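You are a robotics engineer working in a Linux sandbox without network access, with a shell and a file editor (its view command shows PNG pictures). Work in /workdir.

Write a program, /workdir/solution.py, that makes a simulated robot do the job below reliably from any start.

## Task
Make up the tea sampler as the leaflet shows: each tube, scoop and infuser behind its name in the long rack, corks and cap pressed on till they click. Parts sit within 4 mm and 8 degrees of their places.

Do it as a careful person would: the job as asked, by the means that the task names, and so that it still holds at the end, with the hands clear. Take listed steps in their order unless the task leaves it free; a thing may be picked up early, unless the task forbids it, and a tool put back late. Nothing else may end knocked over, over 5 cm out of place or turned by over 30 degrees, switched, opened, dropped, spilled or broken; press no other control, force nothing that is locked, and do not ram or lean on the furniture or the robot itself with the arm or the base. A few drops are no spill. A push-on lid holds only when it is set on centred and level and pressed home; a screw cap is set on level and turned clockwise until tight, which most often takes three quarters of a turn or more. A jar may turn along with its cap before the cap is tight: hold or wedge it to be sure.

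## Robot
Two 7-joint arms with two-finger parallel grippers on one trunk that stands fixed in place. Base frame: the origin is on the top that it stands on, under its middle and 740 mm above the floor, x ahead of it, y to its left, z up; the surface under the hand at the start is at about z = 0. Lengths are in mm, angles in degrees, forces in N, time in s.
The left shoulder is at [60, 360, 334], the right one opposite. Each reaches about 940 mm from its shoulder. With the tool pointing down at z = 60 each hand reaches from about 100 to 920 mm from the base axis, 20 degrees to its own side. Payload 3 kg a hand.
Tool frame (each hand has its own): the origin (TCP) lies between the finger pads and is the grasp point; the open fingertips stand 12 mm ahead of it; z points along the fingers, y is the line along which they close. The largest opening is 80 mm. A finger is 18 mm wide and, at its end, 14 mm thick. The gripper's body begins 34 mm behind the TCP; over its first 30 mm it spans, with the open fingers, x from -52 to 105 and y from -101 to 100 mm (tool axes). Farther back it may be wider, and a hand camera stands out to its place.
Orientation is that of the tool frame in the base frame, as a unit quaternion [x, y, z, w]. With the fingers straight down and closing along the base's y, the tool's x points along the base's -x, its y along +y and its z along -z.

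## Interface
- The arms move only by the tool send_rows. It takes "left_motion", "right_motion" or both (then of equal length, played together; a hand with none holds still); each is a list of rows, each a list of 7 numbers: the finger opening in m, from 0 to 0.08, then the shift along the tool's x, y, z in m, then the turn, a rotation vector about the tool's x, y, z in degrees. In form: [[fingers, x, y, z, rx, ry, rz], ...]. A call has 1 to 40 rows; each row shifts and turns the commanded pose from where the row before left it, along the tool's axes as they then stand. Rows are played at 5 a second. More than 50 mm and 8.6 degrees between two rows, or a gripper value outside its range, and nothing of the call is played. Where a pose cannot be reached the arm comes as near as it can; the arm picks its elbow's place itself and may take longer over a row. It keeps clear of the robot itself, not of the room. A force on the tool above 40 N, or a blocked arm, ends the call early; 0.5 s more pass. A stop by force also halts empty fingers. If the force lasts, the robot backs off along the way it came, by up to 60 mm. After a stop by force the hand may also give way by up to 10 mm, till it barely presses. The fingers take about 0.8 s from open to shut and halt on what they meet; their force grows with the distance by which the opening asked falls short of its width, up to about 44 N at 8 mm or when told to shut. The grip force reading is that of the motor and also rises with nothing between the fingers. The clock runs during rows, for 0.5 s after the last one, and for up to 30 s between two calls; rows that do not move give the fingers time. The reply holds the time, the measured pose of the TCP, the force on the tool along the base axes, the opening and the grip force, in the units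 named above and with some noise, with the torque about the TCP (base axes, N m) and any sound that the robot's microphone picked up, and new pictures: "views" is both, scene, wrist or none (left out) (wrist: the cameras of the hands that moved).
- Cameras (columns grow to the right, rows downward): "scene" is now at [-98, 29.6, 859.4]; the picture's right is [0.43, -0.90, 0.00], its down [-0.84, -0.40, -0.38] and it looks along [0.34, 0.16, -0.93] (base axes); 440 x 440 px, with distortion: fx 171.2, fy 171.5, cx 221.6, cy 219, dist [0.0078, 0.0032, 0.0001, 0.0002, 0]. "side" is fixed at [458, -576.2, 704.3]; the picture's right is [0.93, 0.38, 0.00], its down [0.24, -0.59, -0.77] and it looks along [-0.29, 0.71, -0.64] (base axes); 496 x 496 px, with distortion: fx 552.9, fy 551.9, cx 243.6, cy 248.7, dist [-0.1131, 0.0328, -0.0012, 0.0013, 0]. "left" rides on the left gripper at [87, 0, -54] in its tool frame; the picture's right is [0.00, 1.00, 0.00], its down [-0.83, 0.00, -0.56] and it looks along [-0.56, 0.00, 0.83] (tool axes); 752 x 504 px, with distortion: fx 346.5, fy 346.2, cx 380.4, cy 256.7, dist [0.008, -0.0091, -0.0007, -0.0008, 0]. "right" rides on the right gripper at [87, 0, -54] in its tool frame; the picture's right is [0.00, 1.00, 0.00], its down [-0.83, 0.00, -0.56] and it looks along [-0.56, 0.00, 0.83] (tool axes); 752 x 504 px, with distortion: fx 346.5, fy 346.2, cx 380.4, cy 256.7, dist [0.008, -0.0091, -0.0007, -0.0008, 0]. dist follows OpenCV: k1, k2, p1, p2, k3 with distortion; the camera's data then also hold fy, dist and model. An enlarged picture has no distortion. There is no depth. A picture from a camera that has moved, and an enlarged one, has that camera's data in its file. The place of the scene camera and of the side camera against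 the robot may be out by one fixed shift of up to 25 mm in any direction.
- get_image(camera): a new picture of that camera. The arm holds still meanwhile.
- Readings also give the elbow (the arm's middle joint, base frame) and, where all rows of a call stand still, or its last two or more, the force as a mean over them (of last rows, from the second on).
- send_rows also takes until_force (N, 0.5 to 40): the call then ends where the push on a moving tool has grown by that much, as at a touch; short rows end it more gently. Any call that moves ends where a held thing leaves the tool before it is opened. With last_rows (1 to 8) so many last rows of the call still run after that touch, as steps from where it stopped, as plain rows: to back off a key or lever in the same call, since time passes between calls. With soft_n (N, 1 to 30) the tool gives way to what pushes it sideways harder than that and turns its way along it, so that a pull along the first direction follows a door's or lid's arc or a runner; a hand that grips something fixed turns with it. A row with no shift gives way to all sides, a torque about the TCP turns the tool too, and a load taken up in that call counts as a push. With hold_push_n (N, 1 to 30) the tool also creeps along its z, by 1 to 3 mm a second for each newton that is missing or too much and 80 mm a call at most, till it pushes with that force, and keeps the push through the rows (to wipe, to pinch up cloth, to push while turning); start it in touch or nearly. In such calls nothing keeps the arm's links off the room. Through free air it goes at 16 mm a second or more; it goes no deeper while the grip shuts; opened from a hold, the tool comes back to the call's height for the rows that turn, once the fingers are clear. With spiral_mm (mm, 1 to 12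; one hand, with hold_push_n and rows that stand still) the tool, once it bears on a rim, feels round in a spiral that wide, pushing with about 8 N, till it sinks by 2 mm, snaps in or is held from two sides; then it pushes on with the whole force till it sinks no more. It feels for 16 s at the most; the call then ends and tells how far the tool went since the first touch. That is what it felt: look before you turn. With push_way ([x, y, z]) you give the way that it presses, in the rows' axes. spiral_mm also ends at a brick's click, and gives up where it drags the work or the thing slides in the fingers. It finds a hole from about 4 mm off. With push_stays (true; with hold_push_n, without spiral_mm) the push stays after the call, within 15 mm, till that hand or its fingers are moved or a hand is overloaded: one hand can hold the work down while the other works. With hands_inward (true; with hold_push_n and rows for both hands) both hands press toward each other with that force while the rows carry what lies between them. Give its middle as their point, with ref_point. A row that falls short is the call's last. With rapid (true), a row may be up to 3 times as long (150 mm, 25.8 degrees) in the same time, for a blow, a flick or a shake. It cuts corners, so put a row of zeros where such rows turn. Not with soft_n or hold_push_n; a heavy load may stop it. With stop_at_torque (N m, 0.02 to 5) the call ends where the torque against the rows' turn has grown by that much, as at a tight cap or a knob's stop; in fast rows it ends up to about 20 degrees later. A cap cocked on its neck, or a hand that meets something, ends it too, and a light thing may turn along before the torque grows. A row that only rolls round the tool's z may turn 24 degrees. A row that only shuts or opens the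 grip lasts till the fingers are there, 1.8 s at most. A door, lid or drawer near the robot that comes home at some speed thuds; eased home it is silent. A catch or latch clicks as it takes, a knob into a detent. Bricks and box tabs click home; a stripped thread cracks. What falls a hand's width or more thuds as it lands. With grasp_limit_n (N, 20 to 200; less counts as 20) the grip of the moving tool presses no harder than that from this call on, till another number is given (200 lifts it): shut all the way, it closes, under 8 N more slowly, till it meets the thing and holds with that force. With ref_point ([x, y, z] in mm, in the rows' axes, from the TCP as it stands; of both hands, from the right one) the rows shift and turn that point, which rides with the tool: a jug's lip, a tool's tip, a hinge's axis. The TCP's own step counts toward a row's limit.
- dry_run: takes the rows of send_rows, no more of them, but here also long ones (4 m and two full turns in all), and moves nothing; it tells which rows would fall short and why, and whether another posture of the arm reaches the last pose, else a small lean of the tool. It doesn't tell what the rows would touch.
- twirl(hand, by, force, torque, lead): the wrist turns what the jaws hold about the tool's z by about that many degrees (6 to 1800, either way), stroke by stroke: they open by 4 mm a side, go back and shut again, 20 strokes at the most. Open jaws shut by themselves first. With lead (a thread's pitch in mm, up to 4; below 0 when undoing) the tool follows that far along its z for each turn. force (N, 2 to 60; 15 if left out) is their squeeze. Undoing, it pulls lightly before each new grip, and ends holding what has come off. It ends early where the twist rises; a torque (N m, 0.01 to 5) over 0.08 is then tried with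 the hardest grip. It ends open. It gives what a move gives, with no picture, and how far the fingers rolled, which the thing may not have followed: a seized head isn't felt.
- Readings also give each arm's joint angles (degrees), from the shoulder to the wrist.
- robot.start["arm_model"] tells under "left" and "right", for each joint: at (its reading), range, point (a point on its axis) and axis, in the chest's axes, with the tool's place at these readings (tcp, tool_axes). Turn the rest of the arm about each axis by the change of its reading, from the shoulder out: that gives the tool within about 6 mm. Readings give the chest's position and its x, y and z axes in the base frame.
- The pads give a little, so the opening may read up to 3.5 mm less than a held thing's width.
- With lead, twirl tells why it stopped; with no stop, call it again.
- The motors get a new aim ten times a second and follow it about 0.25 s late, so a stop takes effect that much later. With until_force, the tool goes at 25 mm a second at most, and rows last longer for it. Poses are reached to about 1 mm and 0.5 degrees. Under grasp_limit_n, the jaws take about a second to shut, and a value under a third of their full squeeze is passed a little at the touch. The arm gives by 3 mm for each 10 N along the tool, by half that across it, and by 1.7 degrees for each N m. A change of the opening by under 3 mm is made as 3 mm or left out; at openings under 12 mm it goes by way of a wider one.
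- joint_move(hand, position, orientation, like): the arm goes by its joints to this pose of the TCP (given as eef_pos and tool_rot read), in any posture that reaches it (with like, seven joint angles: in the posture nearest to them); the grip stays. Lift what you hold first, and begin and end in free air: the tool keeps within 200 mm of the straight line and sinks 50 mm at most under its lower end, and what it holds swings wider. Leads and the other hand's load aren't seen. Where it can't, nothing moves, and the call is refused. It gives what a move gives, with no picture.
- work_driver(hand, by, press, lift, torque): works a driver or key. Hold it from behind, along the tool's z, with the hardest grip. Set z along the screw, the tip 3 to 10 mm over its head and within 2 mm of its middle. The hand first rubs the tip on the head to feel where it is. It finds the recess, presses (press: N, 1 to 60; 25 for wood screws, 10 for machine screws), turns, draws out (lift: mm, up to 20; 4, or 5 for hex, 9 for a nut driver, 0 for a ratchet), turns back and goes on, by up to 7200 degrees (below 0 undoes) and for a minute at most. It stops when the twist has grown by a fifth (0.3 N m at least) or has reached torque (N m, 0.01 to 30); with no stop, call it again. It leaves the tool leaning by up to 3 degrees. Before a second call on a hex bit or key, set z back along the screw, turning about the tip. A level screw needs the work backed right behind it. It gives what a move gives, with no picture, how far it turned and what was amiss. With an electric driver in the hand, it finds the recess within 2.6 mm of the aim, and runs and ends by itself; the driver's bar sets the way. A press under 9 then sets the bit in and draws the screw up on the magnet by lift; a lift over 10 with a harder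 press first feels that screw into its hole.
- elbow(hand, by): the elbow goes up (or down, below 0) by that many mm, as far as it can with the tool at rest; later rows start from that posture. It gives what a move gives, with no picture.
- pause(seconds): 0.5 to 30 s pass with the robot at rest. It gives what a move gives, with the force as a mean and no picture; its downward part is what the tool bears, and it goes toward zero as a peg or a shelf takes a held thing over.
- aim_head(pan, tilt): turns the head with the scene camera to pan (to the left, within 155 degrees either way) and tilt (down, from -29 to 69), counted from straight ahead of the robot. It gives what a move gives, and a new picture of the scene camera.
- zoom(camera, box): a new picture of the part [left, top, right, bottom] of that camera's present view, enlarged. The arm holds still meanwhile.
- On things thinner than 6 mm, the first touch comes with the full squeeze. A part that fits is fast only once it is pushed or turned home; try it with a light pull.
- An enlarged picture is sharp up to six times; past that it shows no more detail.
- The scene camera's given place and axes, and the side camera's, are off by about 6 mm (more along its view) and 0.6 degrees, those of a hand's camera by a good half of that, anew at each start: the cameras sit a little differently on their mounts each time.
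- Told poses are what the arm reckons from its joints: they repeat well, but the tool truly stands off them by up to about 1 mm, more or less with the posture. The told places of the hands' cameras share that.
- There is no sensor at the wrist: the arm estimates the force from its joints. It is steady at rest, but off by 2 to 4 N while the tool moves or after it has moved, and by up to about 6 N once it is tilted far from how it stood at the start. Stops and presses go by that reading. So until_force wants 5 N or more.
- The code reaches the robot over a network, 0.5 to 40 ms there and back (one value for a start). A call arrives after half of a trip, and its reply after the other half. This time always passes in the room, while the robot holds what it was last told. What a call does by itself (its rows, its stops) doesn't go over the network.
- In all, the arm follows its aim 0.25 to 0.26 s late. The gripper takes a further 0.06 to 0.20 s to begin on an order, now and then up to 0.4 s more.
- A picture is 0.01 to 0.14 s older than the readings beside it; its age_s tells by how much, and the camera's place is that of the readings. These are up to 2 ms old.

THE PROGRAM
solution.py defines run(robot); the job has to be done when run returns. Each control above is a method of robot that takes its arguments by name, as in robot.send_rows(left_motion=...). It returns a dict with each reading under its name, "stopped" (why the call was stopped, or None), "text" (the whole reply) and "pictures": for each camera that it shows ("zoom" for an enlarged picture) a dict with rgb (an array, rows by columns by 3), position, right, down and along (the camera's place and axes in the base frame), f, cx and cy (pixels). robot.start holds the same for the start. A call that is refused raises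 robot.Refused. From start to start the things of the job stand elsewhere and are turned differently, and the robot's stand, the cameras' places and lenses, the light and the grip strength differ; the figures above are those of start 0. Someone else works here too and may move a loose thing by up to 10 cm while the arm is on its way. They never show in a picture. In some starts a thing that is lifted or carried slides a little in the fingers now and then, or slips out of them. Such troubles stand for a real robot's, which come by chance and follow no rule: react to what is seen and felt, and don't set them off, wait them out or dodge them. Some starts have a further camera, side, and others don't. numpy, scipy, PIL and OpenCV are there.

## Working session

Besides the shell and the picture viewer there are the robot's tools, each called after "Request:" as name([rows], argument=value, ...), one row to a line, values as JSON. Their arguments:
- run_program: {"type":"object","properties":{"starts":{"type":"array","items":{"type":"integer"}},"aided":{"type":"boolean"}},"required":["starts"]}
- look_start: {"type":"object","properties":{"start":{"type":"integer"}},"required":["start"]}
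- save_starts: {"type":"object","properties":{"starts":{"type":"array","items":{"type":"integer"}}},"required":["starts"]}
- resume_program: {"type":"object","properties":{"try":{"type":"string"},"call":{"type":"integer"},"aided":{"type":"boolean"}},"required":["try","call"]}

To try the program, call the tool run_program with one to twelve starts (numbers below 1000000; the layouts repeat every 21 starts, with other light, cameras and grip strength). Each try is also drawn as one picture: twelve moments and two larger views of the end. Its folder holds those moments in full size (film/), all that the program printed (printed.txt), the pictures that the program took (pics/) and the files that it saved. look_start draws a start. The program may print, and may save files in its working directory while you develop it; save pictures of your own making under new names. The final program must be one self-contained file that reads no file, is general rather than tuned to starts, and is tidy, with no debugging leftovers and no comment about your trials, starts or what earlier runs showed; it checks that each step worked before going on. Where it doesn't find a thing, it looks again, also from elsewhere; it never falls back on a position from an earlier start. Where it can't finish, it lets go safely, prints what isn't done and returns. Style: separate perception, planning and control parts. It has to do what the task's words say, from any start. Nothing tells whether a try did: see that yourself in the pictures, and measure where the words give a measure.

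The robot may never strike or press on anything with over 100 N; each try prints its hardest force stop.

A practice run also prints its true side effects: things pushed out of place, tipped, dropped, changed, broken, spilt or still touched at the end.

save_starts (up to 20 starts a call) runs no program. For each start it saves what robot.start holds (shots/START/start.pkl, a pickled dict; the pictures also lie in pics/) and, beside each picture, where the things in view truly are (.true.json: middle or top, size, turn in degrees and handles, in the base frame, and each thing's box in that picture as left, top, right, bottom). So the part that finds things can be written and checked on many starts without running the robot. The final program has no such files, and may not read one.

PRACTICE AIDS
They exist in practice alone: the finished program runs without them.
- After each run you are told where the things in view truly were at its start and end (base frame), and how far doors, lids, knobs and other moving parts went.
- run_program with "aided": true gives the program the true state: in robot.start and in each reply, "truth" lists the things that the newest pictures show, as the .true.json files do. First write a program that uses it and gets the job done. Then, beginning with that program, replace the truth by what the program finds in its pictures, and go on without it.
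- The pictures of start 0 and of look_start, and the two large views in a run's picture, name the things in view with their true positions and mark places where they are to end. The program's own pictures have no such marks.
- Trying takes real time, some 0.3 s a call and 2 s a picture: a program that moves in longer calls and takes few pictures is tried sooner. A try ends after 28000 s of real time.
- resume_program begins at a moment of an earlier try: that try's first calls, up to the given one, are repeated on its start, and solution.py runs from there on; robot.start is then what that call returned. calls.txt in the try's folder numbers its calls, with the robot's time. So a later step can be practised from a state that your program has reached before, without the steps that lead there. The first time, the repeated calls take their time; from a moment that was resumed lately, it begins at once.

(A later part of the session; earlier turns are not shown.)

```bash
cd /workdir && wc -l dev/src/* && ls dev | tr '\n' ' '
```

```text
   113 dev/src/00_head.py
   185 dev/src/10_view.py
   155 dev/src/15_shapes.py
   217 dev/src/20_find.py
   258 dev/src/25_scene.py
   134 dev/src/30_arm.py
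   134 dev/src/35_route.py
    17 dev/src/40_reach.py
   312 dev/src/45_plan.py
    86 dev/src/50_rig.py
   294 dev/src/60_skills.py
   141 dev/src/70_job.py
  2046 total
an1.py an10.py an11.py an12.py an13.py an14.py an15.py an16.py an17.py an18.py an19.py an2.py an20.py an21.py an22.py an23.py an24.py an25.py an26.py an27.py an28.py an29.py an3.py an30.py an31.py an32.py an33.py an34.py an35.py an36.py an37.py an38.py an39.py an4.py an40.py an41.py an42.py an43.py an44.py an45.py an46.py an47.py an48.py an49.py an5.py an50.py an51.py an52.py an53.py an54.py an55.py an56.py an6.py an7.py an8.py an9.py base.py build.sh calib_dev.py calls.py collect.py ctx.py data.py drop.py drop_sc.pkl dropdata.py ev2.py ev3.py ev4.py ev_reach.py finger_dev.py flip.py joint_dev.py kin.py layouts.py log.py m1.pkl m13.pkl mont.py plan_test.py prep.py probe2.py probe3.py probes.pkl probes2.pkl probes3.pkl sc21.pkl sc22.pkl sc23.pkl sc24.pkl sc25.pkl sc26.pkl sc27.pkl sc28.pkl sc29.pkl sc30.pkl sc31.pkl sc32.pkl sc33.pkl sc34.pkl sc35.pkl sc36.pkl sc37.pkl sc38.pkl sc39.pkl sc40.pkl sc41.pkl sd21.pkl sd22.pkl sd23.pkl sd24.pkl sd25.pkl sd26.pkl sd27.pkl sd28.pkl sd29.pkl sd30.pkl sd31.pkl sd32.pkl sd33.pkl sd34.pkl sd35.pkl sd36.pkl sd37.pkl sd38.pkl sd39.pkl sd40.pkl sd41.pkl show.py slips.py src src_bak9 src_old sub.py surv_test.py t1.py t2.py t_base.py top.py util.py why.py why2.py why3.py why4.py why5.py why6.py why7.py 
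```

```bash
cd /workdir && cat dev/src/00_head.py dev/src/10_view.py dev/src/15_shapes.py
```

```text
"""Makes up the tea sampler in the leaflet's order: tubes, corks, scoop, infuser, cap.

Parts of this file: geometry, perception, planning, control, and the job itself.
Lengths are in mm and angles in degrees, in the robot's base frame unless said otherwise.
"""
import copy
import itertools
from contextlib import suppress
from dataclasses import dataclass, field, replace
from functools import cached_property

import cv2
import numpy as np
from scipy import ndimage
from scipy.optimize import least_squares, linear_sum_assignment
from scipy.sparse.csgraph import dijkstra
from scipy.spatial.transform import Rotation

HANDS = ("left", "right")
UP = np.array([0.0, 0.0, 1.0])


# ======================================================================== geometry

def turn_z(angle):
    c, s = np.cos(np.radians(angle)), np.sin(np.radians(angle))
    return np.array([[c, -s, 0.0], [s, c, 0.0], [0.0, 0.0, 1.0]])


def turn_by(vector):
    """Rotation matrix of a rotation vector in degrees."""
    return Rotation.from_rotvec(vector, degrees=True).as_matrix()


def turn_of(matrix):
    """Rotation vector, in degrees, of a rotation matrix."""
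    return Rotation.from_matrix(matrix).as_rotvec(degrees=True)


def wrap(angle):
    return (angle + 180.0) % 360.0 - 180.0


def dot(a, b):
    return (a * b).sum(-1)


def norm(a):
    return np.linalg.norm(a, axis=-1)


def at_height(xy, z):
    return np.array([xy[0], xy[1], z], float)


def tool_axes(yaw, lean=0.0):
    """Fingers down, the camera facing `yaw`; a positive lean points the fingers that way too and lowers the camera."""
    return turn_z(yaw) @ np.diag([-1.0, 1.0, -1.0]) @ turn_by([0.0, -lean, 0.0])


@dataclass
class Block:
    """A box with rounded edges; with no width it is a rod, with no size a ball."""
    centre: np.ndarray
    half: tuple
    axes: np.ndarray = field(default_factory=lambda: np.eye(3))
    radius: float = 0.0

    def distance(self, points):
        inside = np.abs((points - self.centre) @ self.axes) - self.half
        return norm(np.maximum(inside, 0)) + np.minimum(inside.max(-1), 0) - self.radius


@dataclass
class Can:
    """An upright cylinder, with a coat that rounds its edges."""
    centre: np.ndarray
    low: float
    high: float
    radius: float
    coat: float = 0.0

    def distance(self, points):
        out = norm(points[..., :2] - self.centre[:2]) - self.radius
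        over = np.maximum(points[..., 2] - self.high, self.low - points[..., 2])
        return np.hypot(np.maximum(out, 0), np.maximum(over, 0)) + np.minimum(np.maximum(out, over), 0) - self.coat


def least_distance(points, blocks):
    return np.min([block.distance(points).min(-1) for block in blocks], 0)


def skin(x, y, z, pitch):
    """Points on the faces of the box that spans these three ranges."""
    ticks = [np.linspace(a, b, int(np.ceil((b - a) / pitch)) + 1) for a, b in (x, y, z)]
    grid = np.stack(np.meshgrid(*ticks, indexing="ij"), -1)
    outer = np.ones(grid.shape[:3], bool)
    outer[1:-1, 1:-1, 1:-1] = False
    return grid[outer]


HAND_BODY = np.concatenate([skin((-22, 22), (-102, 102), (-100, -34), 11), skin((-52, -28), (-19, 19), (-82, -42), 9),
                            skin((22, 72), (-6, 6), (-95, -68), 12), skin((76, 108), (-20, 20), (-76, -43), 9)])


def finger_parts(opening):
    """Points on the tips and the shanks of both fingers, in the tool frame."""
    tip = skin((-9, 9), (0, 14), (-6, 12), 4.7)
    shank = np.concatenate([skin((-9.5, 9.5), (3, 16), (-12, -8), 6), skin((-10, 10), (7, 21), (-22, -18), 7),
                            skin((-11, 11), (6, 27), (-34, -28), 7)])
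    return [(part + [0, opening / 2, 0]) * [1, side, 1] for side in (1, -1) for part in (tip, shank)]


# ======================================================================== perception: pictures and outlines

CAMERA_PLACE = np.array([87.0, 0.0, -53.6])  # of a hand's camera, in the tool frame
CAMERA_AXES = np.array([[0, 1, 0], [-0.8265, 0, -0.5629], [-0.5629, 0, 0.8265]]).T
CAMERA_SLANT = 34.3


class View:
    """A hand camera's picture, taken with the TCP at `tcp`.

    `mount` (shift and turn in the camera's axes) tells how the camera sits off its nominal place.
    """

    def __init__(self, picture, tcp, opening, mount):
        self.rgb = picture["rgb"].astype(np.float32)
        axes = np.stack([picture["right"], picture["down"], picture["along"]], 1)
        self.told_axes = Rotation.from_matrix(axes).as_matrix()
        self.tcp, self.tool_axes = tcp, self.told_axes @ CAMERA_AXES.T
        self.told_position = tcp + self.tool_axes @ CAMERA_PLACE
        self.focal = np.array([picture["f"], picture.get("fy", picture["f"])], float)
        self.centre = np.array([picture["cx"], picture["cy"]], float)
        self.dist = np.array(picture.get("dist", np.zeros(5)), float)
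        self.size = np.array(self.rgb.shape[1::-1])
        self.grey, self.white = self.rgb.mean(2), self.rgb.min(2)
        self.warmth, self.yellow = self.rgb @ np.float32([1, 0, -1]), self.rgb @ np.float32([-1.36, 4, -2.64])
        self.set_mount(mount)
        self.free = np.ones(self.grey.shape, np.uint8)  # zero where the fingers are in the way
        for part in finger_parts(opening):
            pixels = self.project(part @ self.tool_axes.T + tcp).astype(np.int32)
            cv2.fillConvexPoly(self.free, cv2.convexHull(pixels), 0)
        self.free = cv2.erode(self.free, np.ones((5, 5))).astype(np.float32)

    def set_mount(self, mount):
        self.position = self.told_position + self.told_axes @ mount[:3]
        self.axes = self.told_axes @ turn_by(mount[3:])

    def project(self, points):
        """Pixels of points; those behind the camera or far outside its field land far off the picture."""
        local = (points - self.position) @ self.axes
        depth = np.maximum(local[..., 2], 1e-3)
        x, y = np.clip(local[..., 0] / depth, -2, 2), np.clip(local[..., 1] / depth, -2, 2)
        k1, k2, p1, p2, k3 = self.dist
        r2 = x * x + y * y
        held = np.minimum(r2, 3.0)
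        gain = 1 + held * (k1 + held * (k2 + held * k3))
        bent = np.stack([x * gain + 2 * p1 * x * y + p2 * (r2 + 2 * x * x),
                         y * gain + p1 * (r2 + 2 * y * y) + 2 * p2 * x * y], -1)
        return bent * self.focal + self.centre

    def shows(self, pixels, border=2.0):
        return ((pixels >= border) & (pixels <= self.size - 1 - border)).all(-1) & (sample(self.free, pixels) > 0.5)

    def scale(self, point):
        """Pixels to a mm at this point."""
        return self.focal[0] / max((point - self.position) @ self.axes[:, 2], 1.0)

    def colours(self, points):
        """The colours at these points, and which of them the picture shows."""
        pixels = self.project(points)
        return sample(self.rgb, pixels), self.shows(pixels)

    def plan(self, grid, z):
        """The picture as a plan of the level z: colours, and where it is shown."""
        return self.colours(np.concatenate([grid, np.full(grid.shape[:2] + (1,), z)], -1))

    @cached_property
    def wood(self):
        """The tint of the table in this picture."""
        colours, shown = self.plan(grid_of(np.array([[0, -450], [430, 450]]), 8.0), 0.0)
        return np.median(tint(colours[shown] if shown.any() else self.rgb.reshape(-1, 3)), 0)


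def tint(colours):
    """Red and blue against green, on a log scale: the same in light and shade."""
    level = np.log(colours + 8)
    return level[..., ::2] - level[..., 1:2]


def grid_of(area, pitch):
    return np.stack(np.meshgrid(*[np.arange(a, b, pitch) for a, b in area.T], indexing="ij"), -1)


def in_sight(eyes, points, screens):
    """Which points can be seen from their eyes, past these blocks."""
    way = eyes - points
    rays = points[..., None, :] + np.arange(3.0, 170, 4)[:, None] * (way / norm(way)[..., None])[..., None, :]
    return least_distance(rays, screens) > 0


def sample(image, pixels):
    flat = pixels.reshape(-1, 2).astype(np.float32)
    padded = np.pad(flat, ((0, 256 - len(flat) % 256), (0, 0))).reshape(-1, 256, 2)
    values = cv2.remap(image, padded, None, cv2.INTER_LINEAR, borderMode=cv2.BORDER_REPLICATE)
    return values.reshape((-1,) + image.shape[2:])[:len(flat)].reshape(pixels.shape[:-1] + image.shape[2:])


def ring(radius, z, count=36):
    angle = np.linspace(0, 2 * np.pi, count, endpoint=False)
    return np.stack([radius * np.cos(angle), radius * np.sin(angle), np.full(count, float(z))], 1)


@dataclass
class Outline:
    """Points on a thing's edges, each with the edge's direction and the way to its lighter side (zero: it has none)."""
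    points: np.ndarray
    along: np.ndarray
    lighter: np.ndarray

    @staticmethod
    def circle(centre, radius, count=36, dark_inside=True):
        out = ring(1.0, 0, count)
        return Outline(centre + radius * out, np.cross(UP, out), out if dark_inside else -out)

    @staticmethod
    def line(a, b, lighter, count):
        a, b = np.array(a, float), np.array(b, float)
        return Outline(np.linspace(a, b, count), np.tile((b - a) / norm(b - a), (count, 1)),
                       np.tile(np.array(lighter, float), (count, 1)))

    @staticmethod
    def join(outlines):
        return Outline(*(np.concatenate([getattr(o, name) for o in outlines]) for name in ("points", "along", "lighter")))

    def where(self, keep):
        return Outline(self.points[keep], self.along[keep], self.lighter[keep])

    def placed(self, position, axes):
        return Outline(self.points @ axes.T + position, self.along @ axes.T, self.lighter @ axes.T)


def find_edges(view, outline, reach, image=None):
    """For each outline point the nearest strong edge across it: pixel, normal, step in brightness (-1: not shown)."""
    pixels = view.project(outline.points)
    along = view.project(outline.points + 0.1 * outline.along) - pixels
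    along /= np.maximum(norm(along), 1e-9)[:, None]
    normal = along[:, ::-1] * [1, -1]
    normal *= np.sign(dot(normal, view.project(outline.points + 0.1 * outline.lighter) - pixels))[:, None]
    offsets = np.arange(-np.ceil(reach) - 3, np.ceil(reach) + 3.1, 0.5)
    spots = pixels[:, None, None] + offsets[:, None, None] * normal[:, None, None] \
        + np.array([-1.0, 0, 1])[:, None] * along[:, None, None]
    profile = sample(view.grey if image is None else image, spots).mean(2)
    slope = 5 * ndimage.gaussian_filter1d(profile, 2.0, axis=1, order=1)
    peak = (slope >= np.roll(slope, 1, 1)) & (slope > np.roll(slope, -1, 1)) & (np.abs(offsets) <= reach)
    best = (np.where(peak, slope, 0) * np.exp(-0.5 * (offsets / reach) ** 2)).argmax(1).clip(1, len(offsets) - 2)
    rows = np.arange(len(best))
    before, top, after = slope[rows, best - 1], slope[rows, best], slope[rows, best + 1]
    shift = offsets[best] + 0.25 * (after - before) / np.maximum(2 * top - before - after, 1e-6)
    step = np.where(view.shows(pixels, 4) & outline.lighter.any(1), np.where(peak[rows, best], top, 0).clip(0), -1)
    return pixels + np.where(step > 0, shift, 0)[:, None] * normal, normal, step


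@dataclass
class Fit:
    values: np.ndarray
    support: float  # the share of the shown outline that lies on clear edges


def fit_outline(views, model, guess, spread, reaches, image="grey", faint=3.0):
    """Adjusts `guess` till the outline `model(values, view)` lies on the pictures' edges.

    `spread` is how far each value may be off; `reaches` are the search widths in pixels, round by round.
    """
    guess, spread = np.array(guess, float), np.array(spread, float)
    values = guess.copy()
    for reach in reaches:
        edges = [find_edges(view, model(values, view), reach, getattr(view, image)) for view in views]
        steps = np.concatenate([step for _, _, step in edges])
        clear = steps > faint

        def misfit(x):
            return np.concatenate([dot(view.project(model(x, view).points) - pixels, normal)
                                   for view, (pixels, normal, _) in zip(views, edges)])

        off = misfit(values)
        slope = np.stack([(misfit(values + 0.01 * unit) - off) / 0.01 for unit in np.eye(len(values))], 1)
        change = np.zeros(len(values))
        for width in np.geomspace(reach, reach / 2.5 if reach > 2 else 0.4, 6):
            weight = clear / (1 + ((off + slope @ change) / width) ** 2) ** 2 / max(width, 1.0) ** 2
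            change = np.linalg.solve(slope.T * weight @ slope + np.diag(spread ** -2.0),
                                     (guess - values) / spread ** 2 - slope.T * weight @ off)
        values = values + change
    on_edge = np.sum(clear & (np.abs(off + slope @ change) < max(reaches[-1] / 2, 1.0)))
    return Fit(values, on_edge / max(np.sum(steps >= 0), len(steps) / (2 * len(views)), 1))


# ======================================================================== perception: the things' shapes

TEAS = ("mint", "rose", "chamomile", "lavender", "marigold", "cornflower", "rosehip", "cinnamon")
RACK_TOP, RACK_FLOOR, STAND_TOP, STAND_FLOOR = 42.0, 12.0, 25.0, 6.0
HOLES = {"scoop": (-163.0, 6.5), **{tea: (36.0 * i - 126, 13.5) for i, tea in enumerate(TEAS)},
         "infuser": (163.0, 9.5)}  # place along the rack and radius
BAND_RADIUS, BAND_LOW, BAND_HIGH = 13.3, 70.2, 81.8
# Radius and height of the corners of a stopper's head and plug.
CORK_HEAD = np.array([(10.5, 12.0), (12.4, 13.0), (13.2, 15.0), (13.2, 24.5), (12.9, 25.7), (12.0, 26.7), (10.7, 27.0)])
CORK_PLUG = np.array([(9.7, 0.0), (10.75, 1.2), (10.75, 24.0)])
CAP_HEAD = np.array([(9.7, 9.0), (10.5, 10.0), (10.5, 23.5), (10.1, 24.8), (9.2, 25.7), (8.0, 26.0)])
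CAP_PLUG = np.array([(6.3, 0.0), (7.0, 1.0), (7.0, 24.0)])


def pad_outline():
    """The dark pads of the open fingers, in the tool frame."""
    lines = []
    for s in (-1, 1):
        lines += [Outline.line([9, s * 49.5, -2.5], [9, s * 49.5, 8], [0, s, 0], 12),
                  Outline.line([7, s * 48.6, -5.3], [-7, s * 48.6, -5.3], [0, s, 0], 12),
                  Outline.line([9, s * 41.5, 9.7], [9, s * 47.5, 9.7], [0, 0, 1], 6),
                  Outline.line([-9, s * 41.5, -5.15], [-9, s * 46, -5.15], [0, 0, -1], 4),
                  Outline.line([-9, s * 40.3, -3.5], [-9, s * 40.3, -1], [0, -s, 0], 3)]
    return Outline.join(lines)


def holes_outline(names, count=20):
    """The rims of these holes, in the rack's frame."""
    return Outline.join([Outline.circle(np.array([HOLES[name][0], 0, RACK_TOP]), HOLES[name][1] - 0.1, count)
                         for name in names])


def facing(eye, radius):
    """Bearing of the eye from an upright cylinder, and the half angle of the side that it sees, in radians."""
    return np.arctan2(eye[1], eye[0]), np.arccos(min(radius / max(norm(eye[:2]), 1e-6), 1.0))


def arc(radius, z, angles, lighter):
    """Part of a level circle; `lighter` is (outward, upward)."""
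    out = np.stack([np.cos(angles), np.sin(angles), 0 * angles], 1)
    return Outline(radius * out + z * UP, np.cross(UP, out), lighter[0] * out + lighter[1] * UP)


def flanks(eye, radius, low, high, count, dark_inside=True):
    """The two sides of an upright cylinder as seen from `eye`."""
    bearing, half = facing(eye, radius)
    lines = []
    for angle in (bearing - half, bearing + half):
        out = np.array([np.cos(angle), np.sin(angle), 0])
        lines.append(Outline.line(radius * out + low * UP, radius * out + high * UP, out if dark_inside else -out, count))
    return Outline.join(lines)


def band_outline(eye):
    """A tube's white paper band, in the tube's frame."""
    bearing, half = facing(eye, BAND_RADIUS)
    angles = bearing + 0.93 * half * np.linspace(-1, 1, 21)
    return Outline.join([arc(BAND_RADIUS, BAND_LOW, angles, (0, 1)), arc(BAND_RADIUS, BAND_HIGH, angles, (0, -1)),
                         flanks(eye, BAND_RADIUS, BAND_LOW + 1.5, BAND_HIGH - 1.5, 6, dark_inside=False)])


def silhouette(eye, profile, centre, count=48):
    """The edge of a dark, convex, turned body as seen from `eye`, at even angles about a point inside it."""
    depth = norm(eye - centre)
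    sight = (eye - centre) / depth
    aside = np.cross(sight, UP) + [0, 1e-9, 0]
    plane = np.array([aside, np.cross(sight, aside)]) / norm(aside)
    body = np.concatenate([ring(radius, z, 48) for radius, z in profile]) - centre
    flat = body @ plane.T * (depth / (depth - body @ sight))[:, None]
    rays, normals = ring(1, 0, count)[:, :2], ring(1, 0, 180)[:, :2]
    lengths = (flat @ normals.T).max(0) / np.maximum(rays @ normals.T, 1e-6)
    out = normals[lengths.argmin(1)] @ plane
    return Outline(centre + lengths.min(1)[:, None] * rays @ plane, np.cross(sight, out), out)


def stopper_outline(head, plug, dark_plug):
    """The outline of a stopper's dark head and of what shows of its plug, in the stopper's frame."""
    def outline(eye):
        centre = 17.0 * UP
        wide, narrow = silhouette(eye, head, centre), silhouette(eye, plug, centre)
        beyond = norm(narrow.points - centre) > norm(wide.points - centre)
        wide.points[beyond], wide.along[beyond], wide.lighter[beyond] = (
            narrow.points[beyond], narrow.along[beyond], narrow.lighter[beyond] * dark_plug)
        return wide
    return outline


def looks_in(eye, height):
    """Whether the eye is high enough to see into an opening at this height."""
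    return eye[2] - height > 0.4 * norm(eye[:2])


def scoop_outline(eye):
    """The edge of the scoop's dark hollow, in the scoop's frame: its mouth faces x. It shows only from above."""
    out = ring(1.0, 0, 48)
    points = 11.35 * out
    points[:, 2] = np.minimum(118.3 - 2.5 * points[:, 0], 108.0)
    along = np.roll(points, -1, 0) - np.roll(points, 1, 0)
    return Outline(points, along / norm(along)[:, None], out * looks_in(eye, 108))


def infuser_outline(eye):
    """The edge of the infuser's dark bore, in the infuser's frame."""
    rim = Outline.circle(100 * UP, 7.5)
    return replace(rim, lighter=rim.lighter * looks_in(eye, 100))


def seen_from(view, shape, position, axes):
    """The outline `shape(eye)` of a thing with this pose."""
    return shape((view.position - position) @ axes).placed(position, axes)


def calibrate(views, rack_pose):
    """How a hand's camera sits on its mount, from the open fingers' pads and several views of the empty rack.

    The fit's values are the mount, the rack's pose, and small shifts for what the arm reckons amiss.
    """
    pads, holes = pad_outline(), holes_outline(TEAS, 12)
    fingers = copy.copy(views[0])
    fingers.grey = np.median([view.grey for view in views], 0).astype(np.float32)
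    fingers.free = np.ones_like(fingers.free)
    on_fingers = Outline.join([pads] * 3).placed(fingers.tcp, fingers.tool_axes)

    def pads_only(values, view):
        view.set_mount(values)
        return on_fingers

    spread = [4, 4, 7, 0.3, 0.3, 0.3]
    mount = max((fit_outline([fingers], pads_only, [*shift, 0, 0, 0], spread, (14, 8, 4, 2), faint=6)
                 for shift in itertools.product((0, -3.5, 3.5, -7, 7), (0, -3.5, 3.5, -7, 7), (0, -7, 7))),
                key=lambda fit: fit.support).values

    def model(values, view):
        view.set_mount(values[:6])
        if view is fingers:
            return on_fingers
        wobble = values[10:].reshape(-1, 3)[views.index(view)]
        return holes.placed(at_height(values[6:8], values[9]) + wobble, turn_z(values[8]))

    fit = fit_outline([fingers] + views, model, np.r_[mount, rack_pose, np.zeros(1 + 3 * len(views))],
                      spread + [10, 10, 3, 0.7] + [0.4] * 3 * len(views), (12, 9, 6, 4, 3, 2, 2))
    for view in views:
        view.set_mount(fit.values[:6])
    return fit


def right_way_round(views, pose):
    """The rack's pose with its x towards the wider end hole."""
    ends = holes_outline(("scoop", "infuser"), 30)
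    fits = [fit_outline(views, lambda values, view: ends.placed(at_height(values, 0), turn_z(values[2])),
                        np.add(pose, [0, 0, turn]), [0.3, 0.3, 0.1], (2, 2)) for turn in (0, 180)]
    note("way round", [round(fit.support, 2) for fit in fits])
    return np.array([pose[0], pose[1], wrap(pose[2] + 180 * (fits[1].support > fits[0].support))])
```

```bash
cd /workdir && cat dev/src/20_find.py
```

```text
# ======================================================================== perception: finding things on the table

TABLE = np.array([[-110.0, -800.0], [650.0, 830.0]])  # the corners of the area that is searched
# Tints and shades count against the table's.
TEA_TINTS = {"mint": (-0.35, -0.20), "rose": (0.25, 0.45), "chamomile": (-0.05, -0.27), "lavender": (-0.05, 0.72),
             "marigold": (0.30, -0.49), "cornflower": (-0.38, 0.84), "rosehip": (0.63, 0.15), "cinnamon": (0.16, 0.06)}
PATCH, PATCH_HEIGHT = np.array([[-40.0, -40], [40.5, 40.5]]), 13.0  # the plan in which a stopper's colours are read
SHADES = {"table": ((-0.15, 0.0, 0.0), (0.24, 0.035, 0.045)), "stained wood": ((-0.72, 0.125, 0.06), (0.32, 0.045, 0.1)),
          "bare cork": ((-0.03, -0.01, 0.16), (0.24, 0.035, 0.06)),
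          "rubber": ((-0.95, -0.14, 0.30), (0.33, 0.055, 0.09))}  # brightness and tint: their mean and spread


def stamp(shape, yaw, pitch, reach):
    """The pattern `shape(x, y)` turned by yaw, as a kernel for plans."""
    spots = grid_of(np.array([[-reach] * 2, [reach + 1] * 2], float), pitch) @ turn_z(yaw)[:2, :2]
    return shape(spots[..., 0], spots[..., 1]).astype(np.float32)


def peaks(score, grid, floor, apart):
    """The cells of the local maxima above `floor`, best first."""
    size = 2 * int(apart / (grid[1, 0, 0] - grid[0, 0, 0])) + 1
    found = []
    for cell in sorted(map(tuple, np.argwhere((score > floor) & (score == ndimage.maximum_filter(score, size)))),
                       key=lambda cell: -score[cell]):
        if all(norm(grid[cell] - grid[other]) > apart for other in found):
            found.append(cell)
    return found


class Ground:
    """Where the table is bare, and where it is white; whatever else lies on it counts as a low obstacle."""
    PITCH, HEIGHT = 2.5, 40.0

    def __init__(self, views):
        self.grid = grid_of(TABLE, self.PITCH)
        plans = [view.plan(self.grid, 0.0) for view in views]
        white = sum(shown & (colours.min(2) > 0.55 * (colours.max(2) + 30)) for colours, shown in plans)
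        self.white = white / np.maximum(sum(shown for _, shown in plans), 1)
        self.bare, self.known = np.zeros((2,) + self.white.shape, bool)
        self.update(views, [])

    def update(self, views, blocks):
        """Takes in more views, and known things: what lies close round those is their shadow, not an obstacle."""
        for view in views:
            colours, shown = view.plan(self.grid, 0.0)
            self.bare |= shown & (norm(tint(colours) - view.wood) < 0.08)
        for block in blocks:
            self.known |= block.distance(np.pad(self.grid, ((0, 0), (0, 0), (0, 1)), constant_values=6.0)) < 22
        free = ndimage.binary_closing(self.bare) | self.known
        self.room = self.PITCH * ndimage.distance_transform_edt(np.pad(free, 1))[1:-1, 1:-1]

    def distance(self, points):
        cells = np.round((points[..., :2] - TABLE[0]) / self.PITCH).astype(int).clip(0, np.array(self.bare.shape) - 1)
        return np.hypot(self.room[cells[..., 0], cells[..., 1]], np.maximum(points[..., 2] - self.HEIGHT, 0))


def find_leaflets(ground):
    """A block for each leaflet: an A3 sheet that leans back at 60 degrees from a white edge on the table."""
    def strip(at, low, high):
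        return lambda x, y: ((np.abs(x - at) < 12) & (np.abs(y) >= low) & (np.abs(y) < high)) / (24 * 420 / pitch ** 2)

    pitch, yaws = 2 * ground.PITCH, np.arange(-40.0, 41, 2)
    grid, white, bare = (plan[::2, ::2].astype(np.float32) for plan in (ground.grid, ground.white, ground.bare))
    scores = []
    for yaw in yaws:
        paper, beside, ahead, table = (
            cv2.filter2D(plan, -1, stamp(shape, yaw, pitch, 260), borderType=cv2.BORDER_REPLICATE)
            for plan, shape in ((white, strip(14, 0, 210)), (white, strip(14, 210, 250)),
                                (white, strip(-14, 0, 210)), (bare, strip(-14, 0, 210))))
        scores.append((paper - ahead - beside) * (table > 0.6))
    blocks = []
    for cell in peaks(np.max(scores, 0), grid, 0.55, 300):
        axes = turn_z(yaws[np.argmax(scores, 0)[cell]]) @ turn_by([0, 30, 0])
        blocks.append(Block(at_height(grid[cell], 0) + axes @ [70, 0, 100], (75, 213, 200), axes))
    return blocks


def find_rack(views, pitch=4.0):
    """Pose (x, y, yaw) of the rack, a dark bar with a row of darker holes, or None. Its x points to the infuser."""
    def rack(x, y):
        off = np.hypot(x % 36 - 18, y)
        hole, between = (np.abs(x) < 144) & (off < 11), (np.abs(x) < 150) & (np.abs(y) < 20) & (off > 15)
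        bar, table = (np.abs(x) < 180) & (np.abs(y) < 40), (np.abs(x) < 180) & (np.abs(np.abs(y) - 60) < 10)
        return sum(light / light.sum() - dark / dark.sum() for light, dark in ((between, hole), (table, bar)))

    grid = grid_of(TABLE, pitch)
    plans = [view.plan(grid, RACK_TOP) for view in views]
    count = sum(shown for _, shown in plans)
    level = sum(np.log(colour[..., 0] + 10) * shown for colour, shown in plans) / np.maximum(count, 1)
    level = np.where(count > 0, level, np.median(level[count > 0]) - 0.5).astype(np.float32)
    guesses = []
    for yaw in np.arange(-180.0, 0, 2.5):
        score = cv2.filter2D(level, -1, stamp(rack, yaw, pitch, 196))
        guesses.append((score.max(), *grid.reshape(-1, 2)[score.argmax()], yaw))
    _, x, y, yaw = max(guesses)
    rims = holes_outline(HOLES)
    fits = [fit_outline(views, lambda pose, view: rims.placed(at_height(pose, 0), turn_z(pose[2])),
                        [x + shift * np.cos(np.radians(yaw)), y + shift * np.sin(np.radians(yaw)), way],
                        [6, 6, 2], (6, 4, 3, 3)) for way in (yaw, yaw + 180) for shift in (-36, 0, 36)]
    best = max(fits, key=lambda fit: fit.support)
    return best.values if best.support > 0.2 else None


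def probe(view, spots, pattern):
    """Colours at a pattern of points (towards the camera, aside, up) about each spot, and where all are shown."""
    towards = view.position[:2] - spots
    towards /= np.maximum(norm(towards), 1e-6)[:, None]
    xy = spots[:, None] + pattern[:, :1] * towards[:, None] + pattern[:, 1:2] * (towards[:, None, ::-1] * [-1, 1])
    colours, shown = view.colours(np.concatenate([xy, np.broadcast_to(pattern[:, 2:], xy.shape[:2] + (1,))], -1))
    return colours, shown.all(1)


def fan(radius, z, angles):
    """Pattern points on a level circle; angle 0 is towards the camera."""
    angles = np.radians(angles)
    return np.stack([radius * np.cos(angles), radius * np.sin(angles), np.full(len(angles), float(z))], 1)


def score_map(views, grid, height, rate, share):
    """For each spot the mean of its best marks `rate(view, spots)`, from this share of the views that show it."""
    spots = grid.reshape(-1, 2)
    marks = np.full((len(views), len(spots)), np.nan)
    for row, view in zip(marks, views):
        seen = view.plan(grid, height)[1].ravel()
        row[seen] = rate(view, spots[seen])
    used = np.maximum(np.ceil(share * np.isfinite(marks).sum(0)), 2)
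    ranked = -np.sort(-np.nan_to_num(marks).clip(0), 0)
    return ((ranked * (np.arange(len(views))[:, None] < used)).sum(0) / used).reshape(grid.shape[:2])


def rate_blob(view, spots):
    """Marks for something of a stopper's size, standing or lying, whose tint is not the table's."""
    inside = np.concatenate([fan(3, 14, [0, 120, 240]), fan(7.5, 14, np.arange(0, 360, 40))])
    colours, shown = probe(view, spots, np.concatenate([inside, fan(25, 14, np.arange(0, 360, 30))]))
    within, around = np.split(np.minimum(norm(tint(colours) - view.wood) / 0.14, 1), [len(inside)], 1)
    return np.where(shown, within.mean(1) - around.mean(1), np.nan)


def rate_band(view, spots):
    """Marks for the white band of a tube in a stand: paler than what is below, above and beside it."""
    z = STAND_FLOOR + (BAND_LOW + BAND_HIGH) / 2
    pattern = [fan(BAND_RADIUS, z + up, np.arange(-60, 61, 20)) for up in (0, -16, 17)] + [fan(21, z, [-75, 75])]
    colours, shown = probe(view, spots, np.concatenate(pattern))
    band, below, above, beside = np.split(colours.min(2), [7, 14, 21], 1)
    marks = np.sort((band - np.maximum(below, above)) / (band + 40), 1)[:, 1:].clip(-0.2, 0.5).mean(1)
    marks *= (5 * np.median(band / (colours[:, :7].max(2) + 10), 1) - 1.25).clip(0, 1)
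    level = np.median(band, 1)
    marks = np.minimum(marks, (level - beside.max(1)) / (level + 40) + 0.15)
    return np.where(shown & (norm(view.position[:2] - spots) > 0.2 * (view.position[2] - z)), marks, np.nan)


def stand_places(pose, side):
    """The feet of a stand's four tubes and of its tool; `side` is where the back tube stands."""
    places = np.array([[0, -58, 0], [0, 0, 0], [0, 58, 0], [68, 58 * side, 0], [68, 0, 0]], float)
    return places @ turn_z(pose[2]).T + at_height(pose, STAND_FLOOR)


def find_stands(views, pitch=2.5):
    """The two stands, by the bands of their tubes: for each its pose and side, as `stand_places` takes them."""
    grid = grid_of(TABLE, pitch)
    marks = np.sqrt(ndimage.maximum_filter(score_map(views, grid, STAND_FLOOR + BAND_HIGH, rate_band, 0.6), 3))
    best, how = np.zeros(marks.shape), np.zeros(marks.shape + (2,))
    for side in (1, -1):
        for yaw in np.arange(-180.0, 180, 2):
            shifts = np.round(stand_places([0, 0, yaw], side)[:4, :2] / pitch).astype(int)
            score = np.mean([np.roll(marks, -shift, (0, 1)) for shift in shifts], 0) ** 2
            how[score > best] = yaw, side
            best = np.maximum(best, score)
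    stands = []
    for cell in peaks(best, grid, 0.12, 150)[:2]:
        yaw, side = how[cell]

        def bands(pose, view, side=side):
            return Outline.join([seen_from(view, band_outline, foot, np.eye(3)) for foot in stand_places(pose, side)[:4]])

        stands.append((fit_outline(views, bands, [*grid[cell], yaw], [4, 4, 3], (4, 3, 2, 2), "white").values, side))
    return stands


def tint_at(views, centre, radius):
    """The tint, against the table's, of a level disc, in the views that look down on it most steeply."""
    disc = np.concatenate([ring(radius * share, 0, 12) for share in (0.35, 0.7, 1.0)]) + centre
    tints = []
    for view in sorted(views, key=lambda view: norm((view.position - centre)[:2])):
        colours, shown = view.colours(disc)
        if shown.all():
            tints.append(tint(np.median(colours, 0)) - view.wood)
    return np.mean(tints[:2], 0) if tints else np.full(2, 9.0)


def name_teas(views, feet):
    """Which tea each tube holds: {tea: foot}. A tube whose colour fits none is left out."""
    seen = np.array([tint_at(views, foot + 71 * UP, 6) for foot in feet]).reshape(-1, 2)
    misfit = norm(seen[:, None] - np.array([TEA_TINTS[tea] for tea in TEAS]))
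    return {TEAS[j]: feet[i] for i, j in zip(*linear_sum_assignment(misfit ** 2)) if misfit[i, j] < 0.25}


def find_blobs(views):
    """Spots on the table where stoppers may be, each with its mark, the clearest first."""
    grid = grid_of(TABLE, 3.0)
    score = ndimage.gaussian_filter(score_map(views, grid, 14, rate_blob, 0.7), 1.0)
    return [(grid[cell], score[cell]) for cell in peaks(score, grid, 0.28, 18)]


def shades_around(view, spot):
    """Brightness and tint on the PATCH about this spot, against the table's there; and where they are shown."""
    table, shown = view.colours(ring(32, 0) + at_height(spot, 0))
    table = np.median(table[np.argsort(norm(tint(table) - view.wood) + ~shown)[:12]], 0)
    colours, shown = view.plan(grid_of(PATCH + spot[:2], 1.0), PATCH_HEIGHT)
    colours, shown = ndimage.gaussian_filter(colours, (1.2, 1.2, 0))[::2, ::2], shown[::2, ::2]
    return np.dstack([np.log((colours[..., 1] + 8) / (table[1] + 8)), tint(colours) - tint(table)]), shown


def resemblance(shades, stuff):
    """1 where the shades are like those of this stuff, -1 where they are like the table's, 0 where they are like neither."""
    table, own = (np.minimum(norm((shades - mean) / spread) ** 2 / 12, 1) for mean, spread in (SHADES["table"], SHADES[stuff]))
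    return (table - own).astype(np.float32)
```

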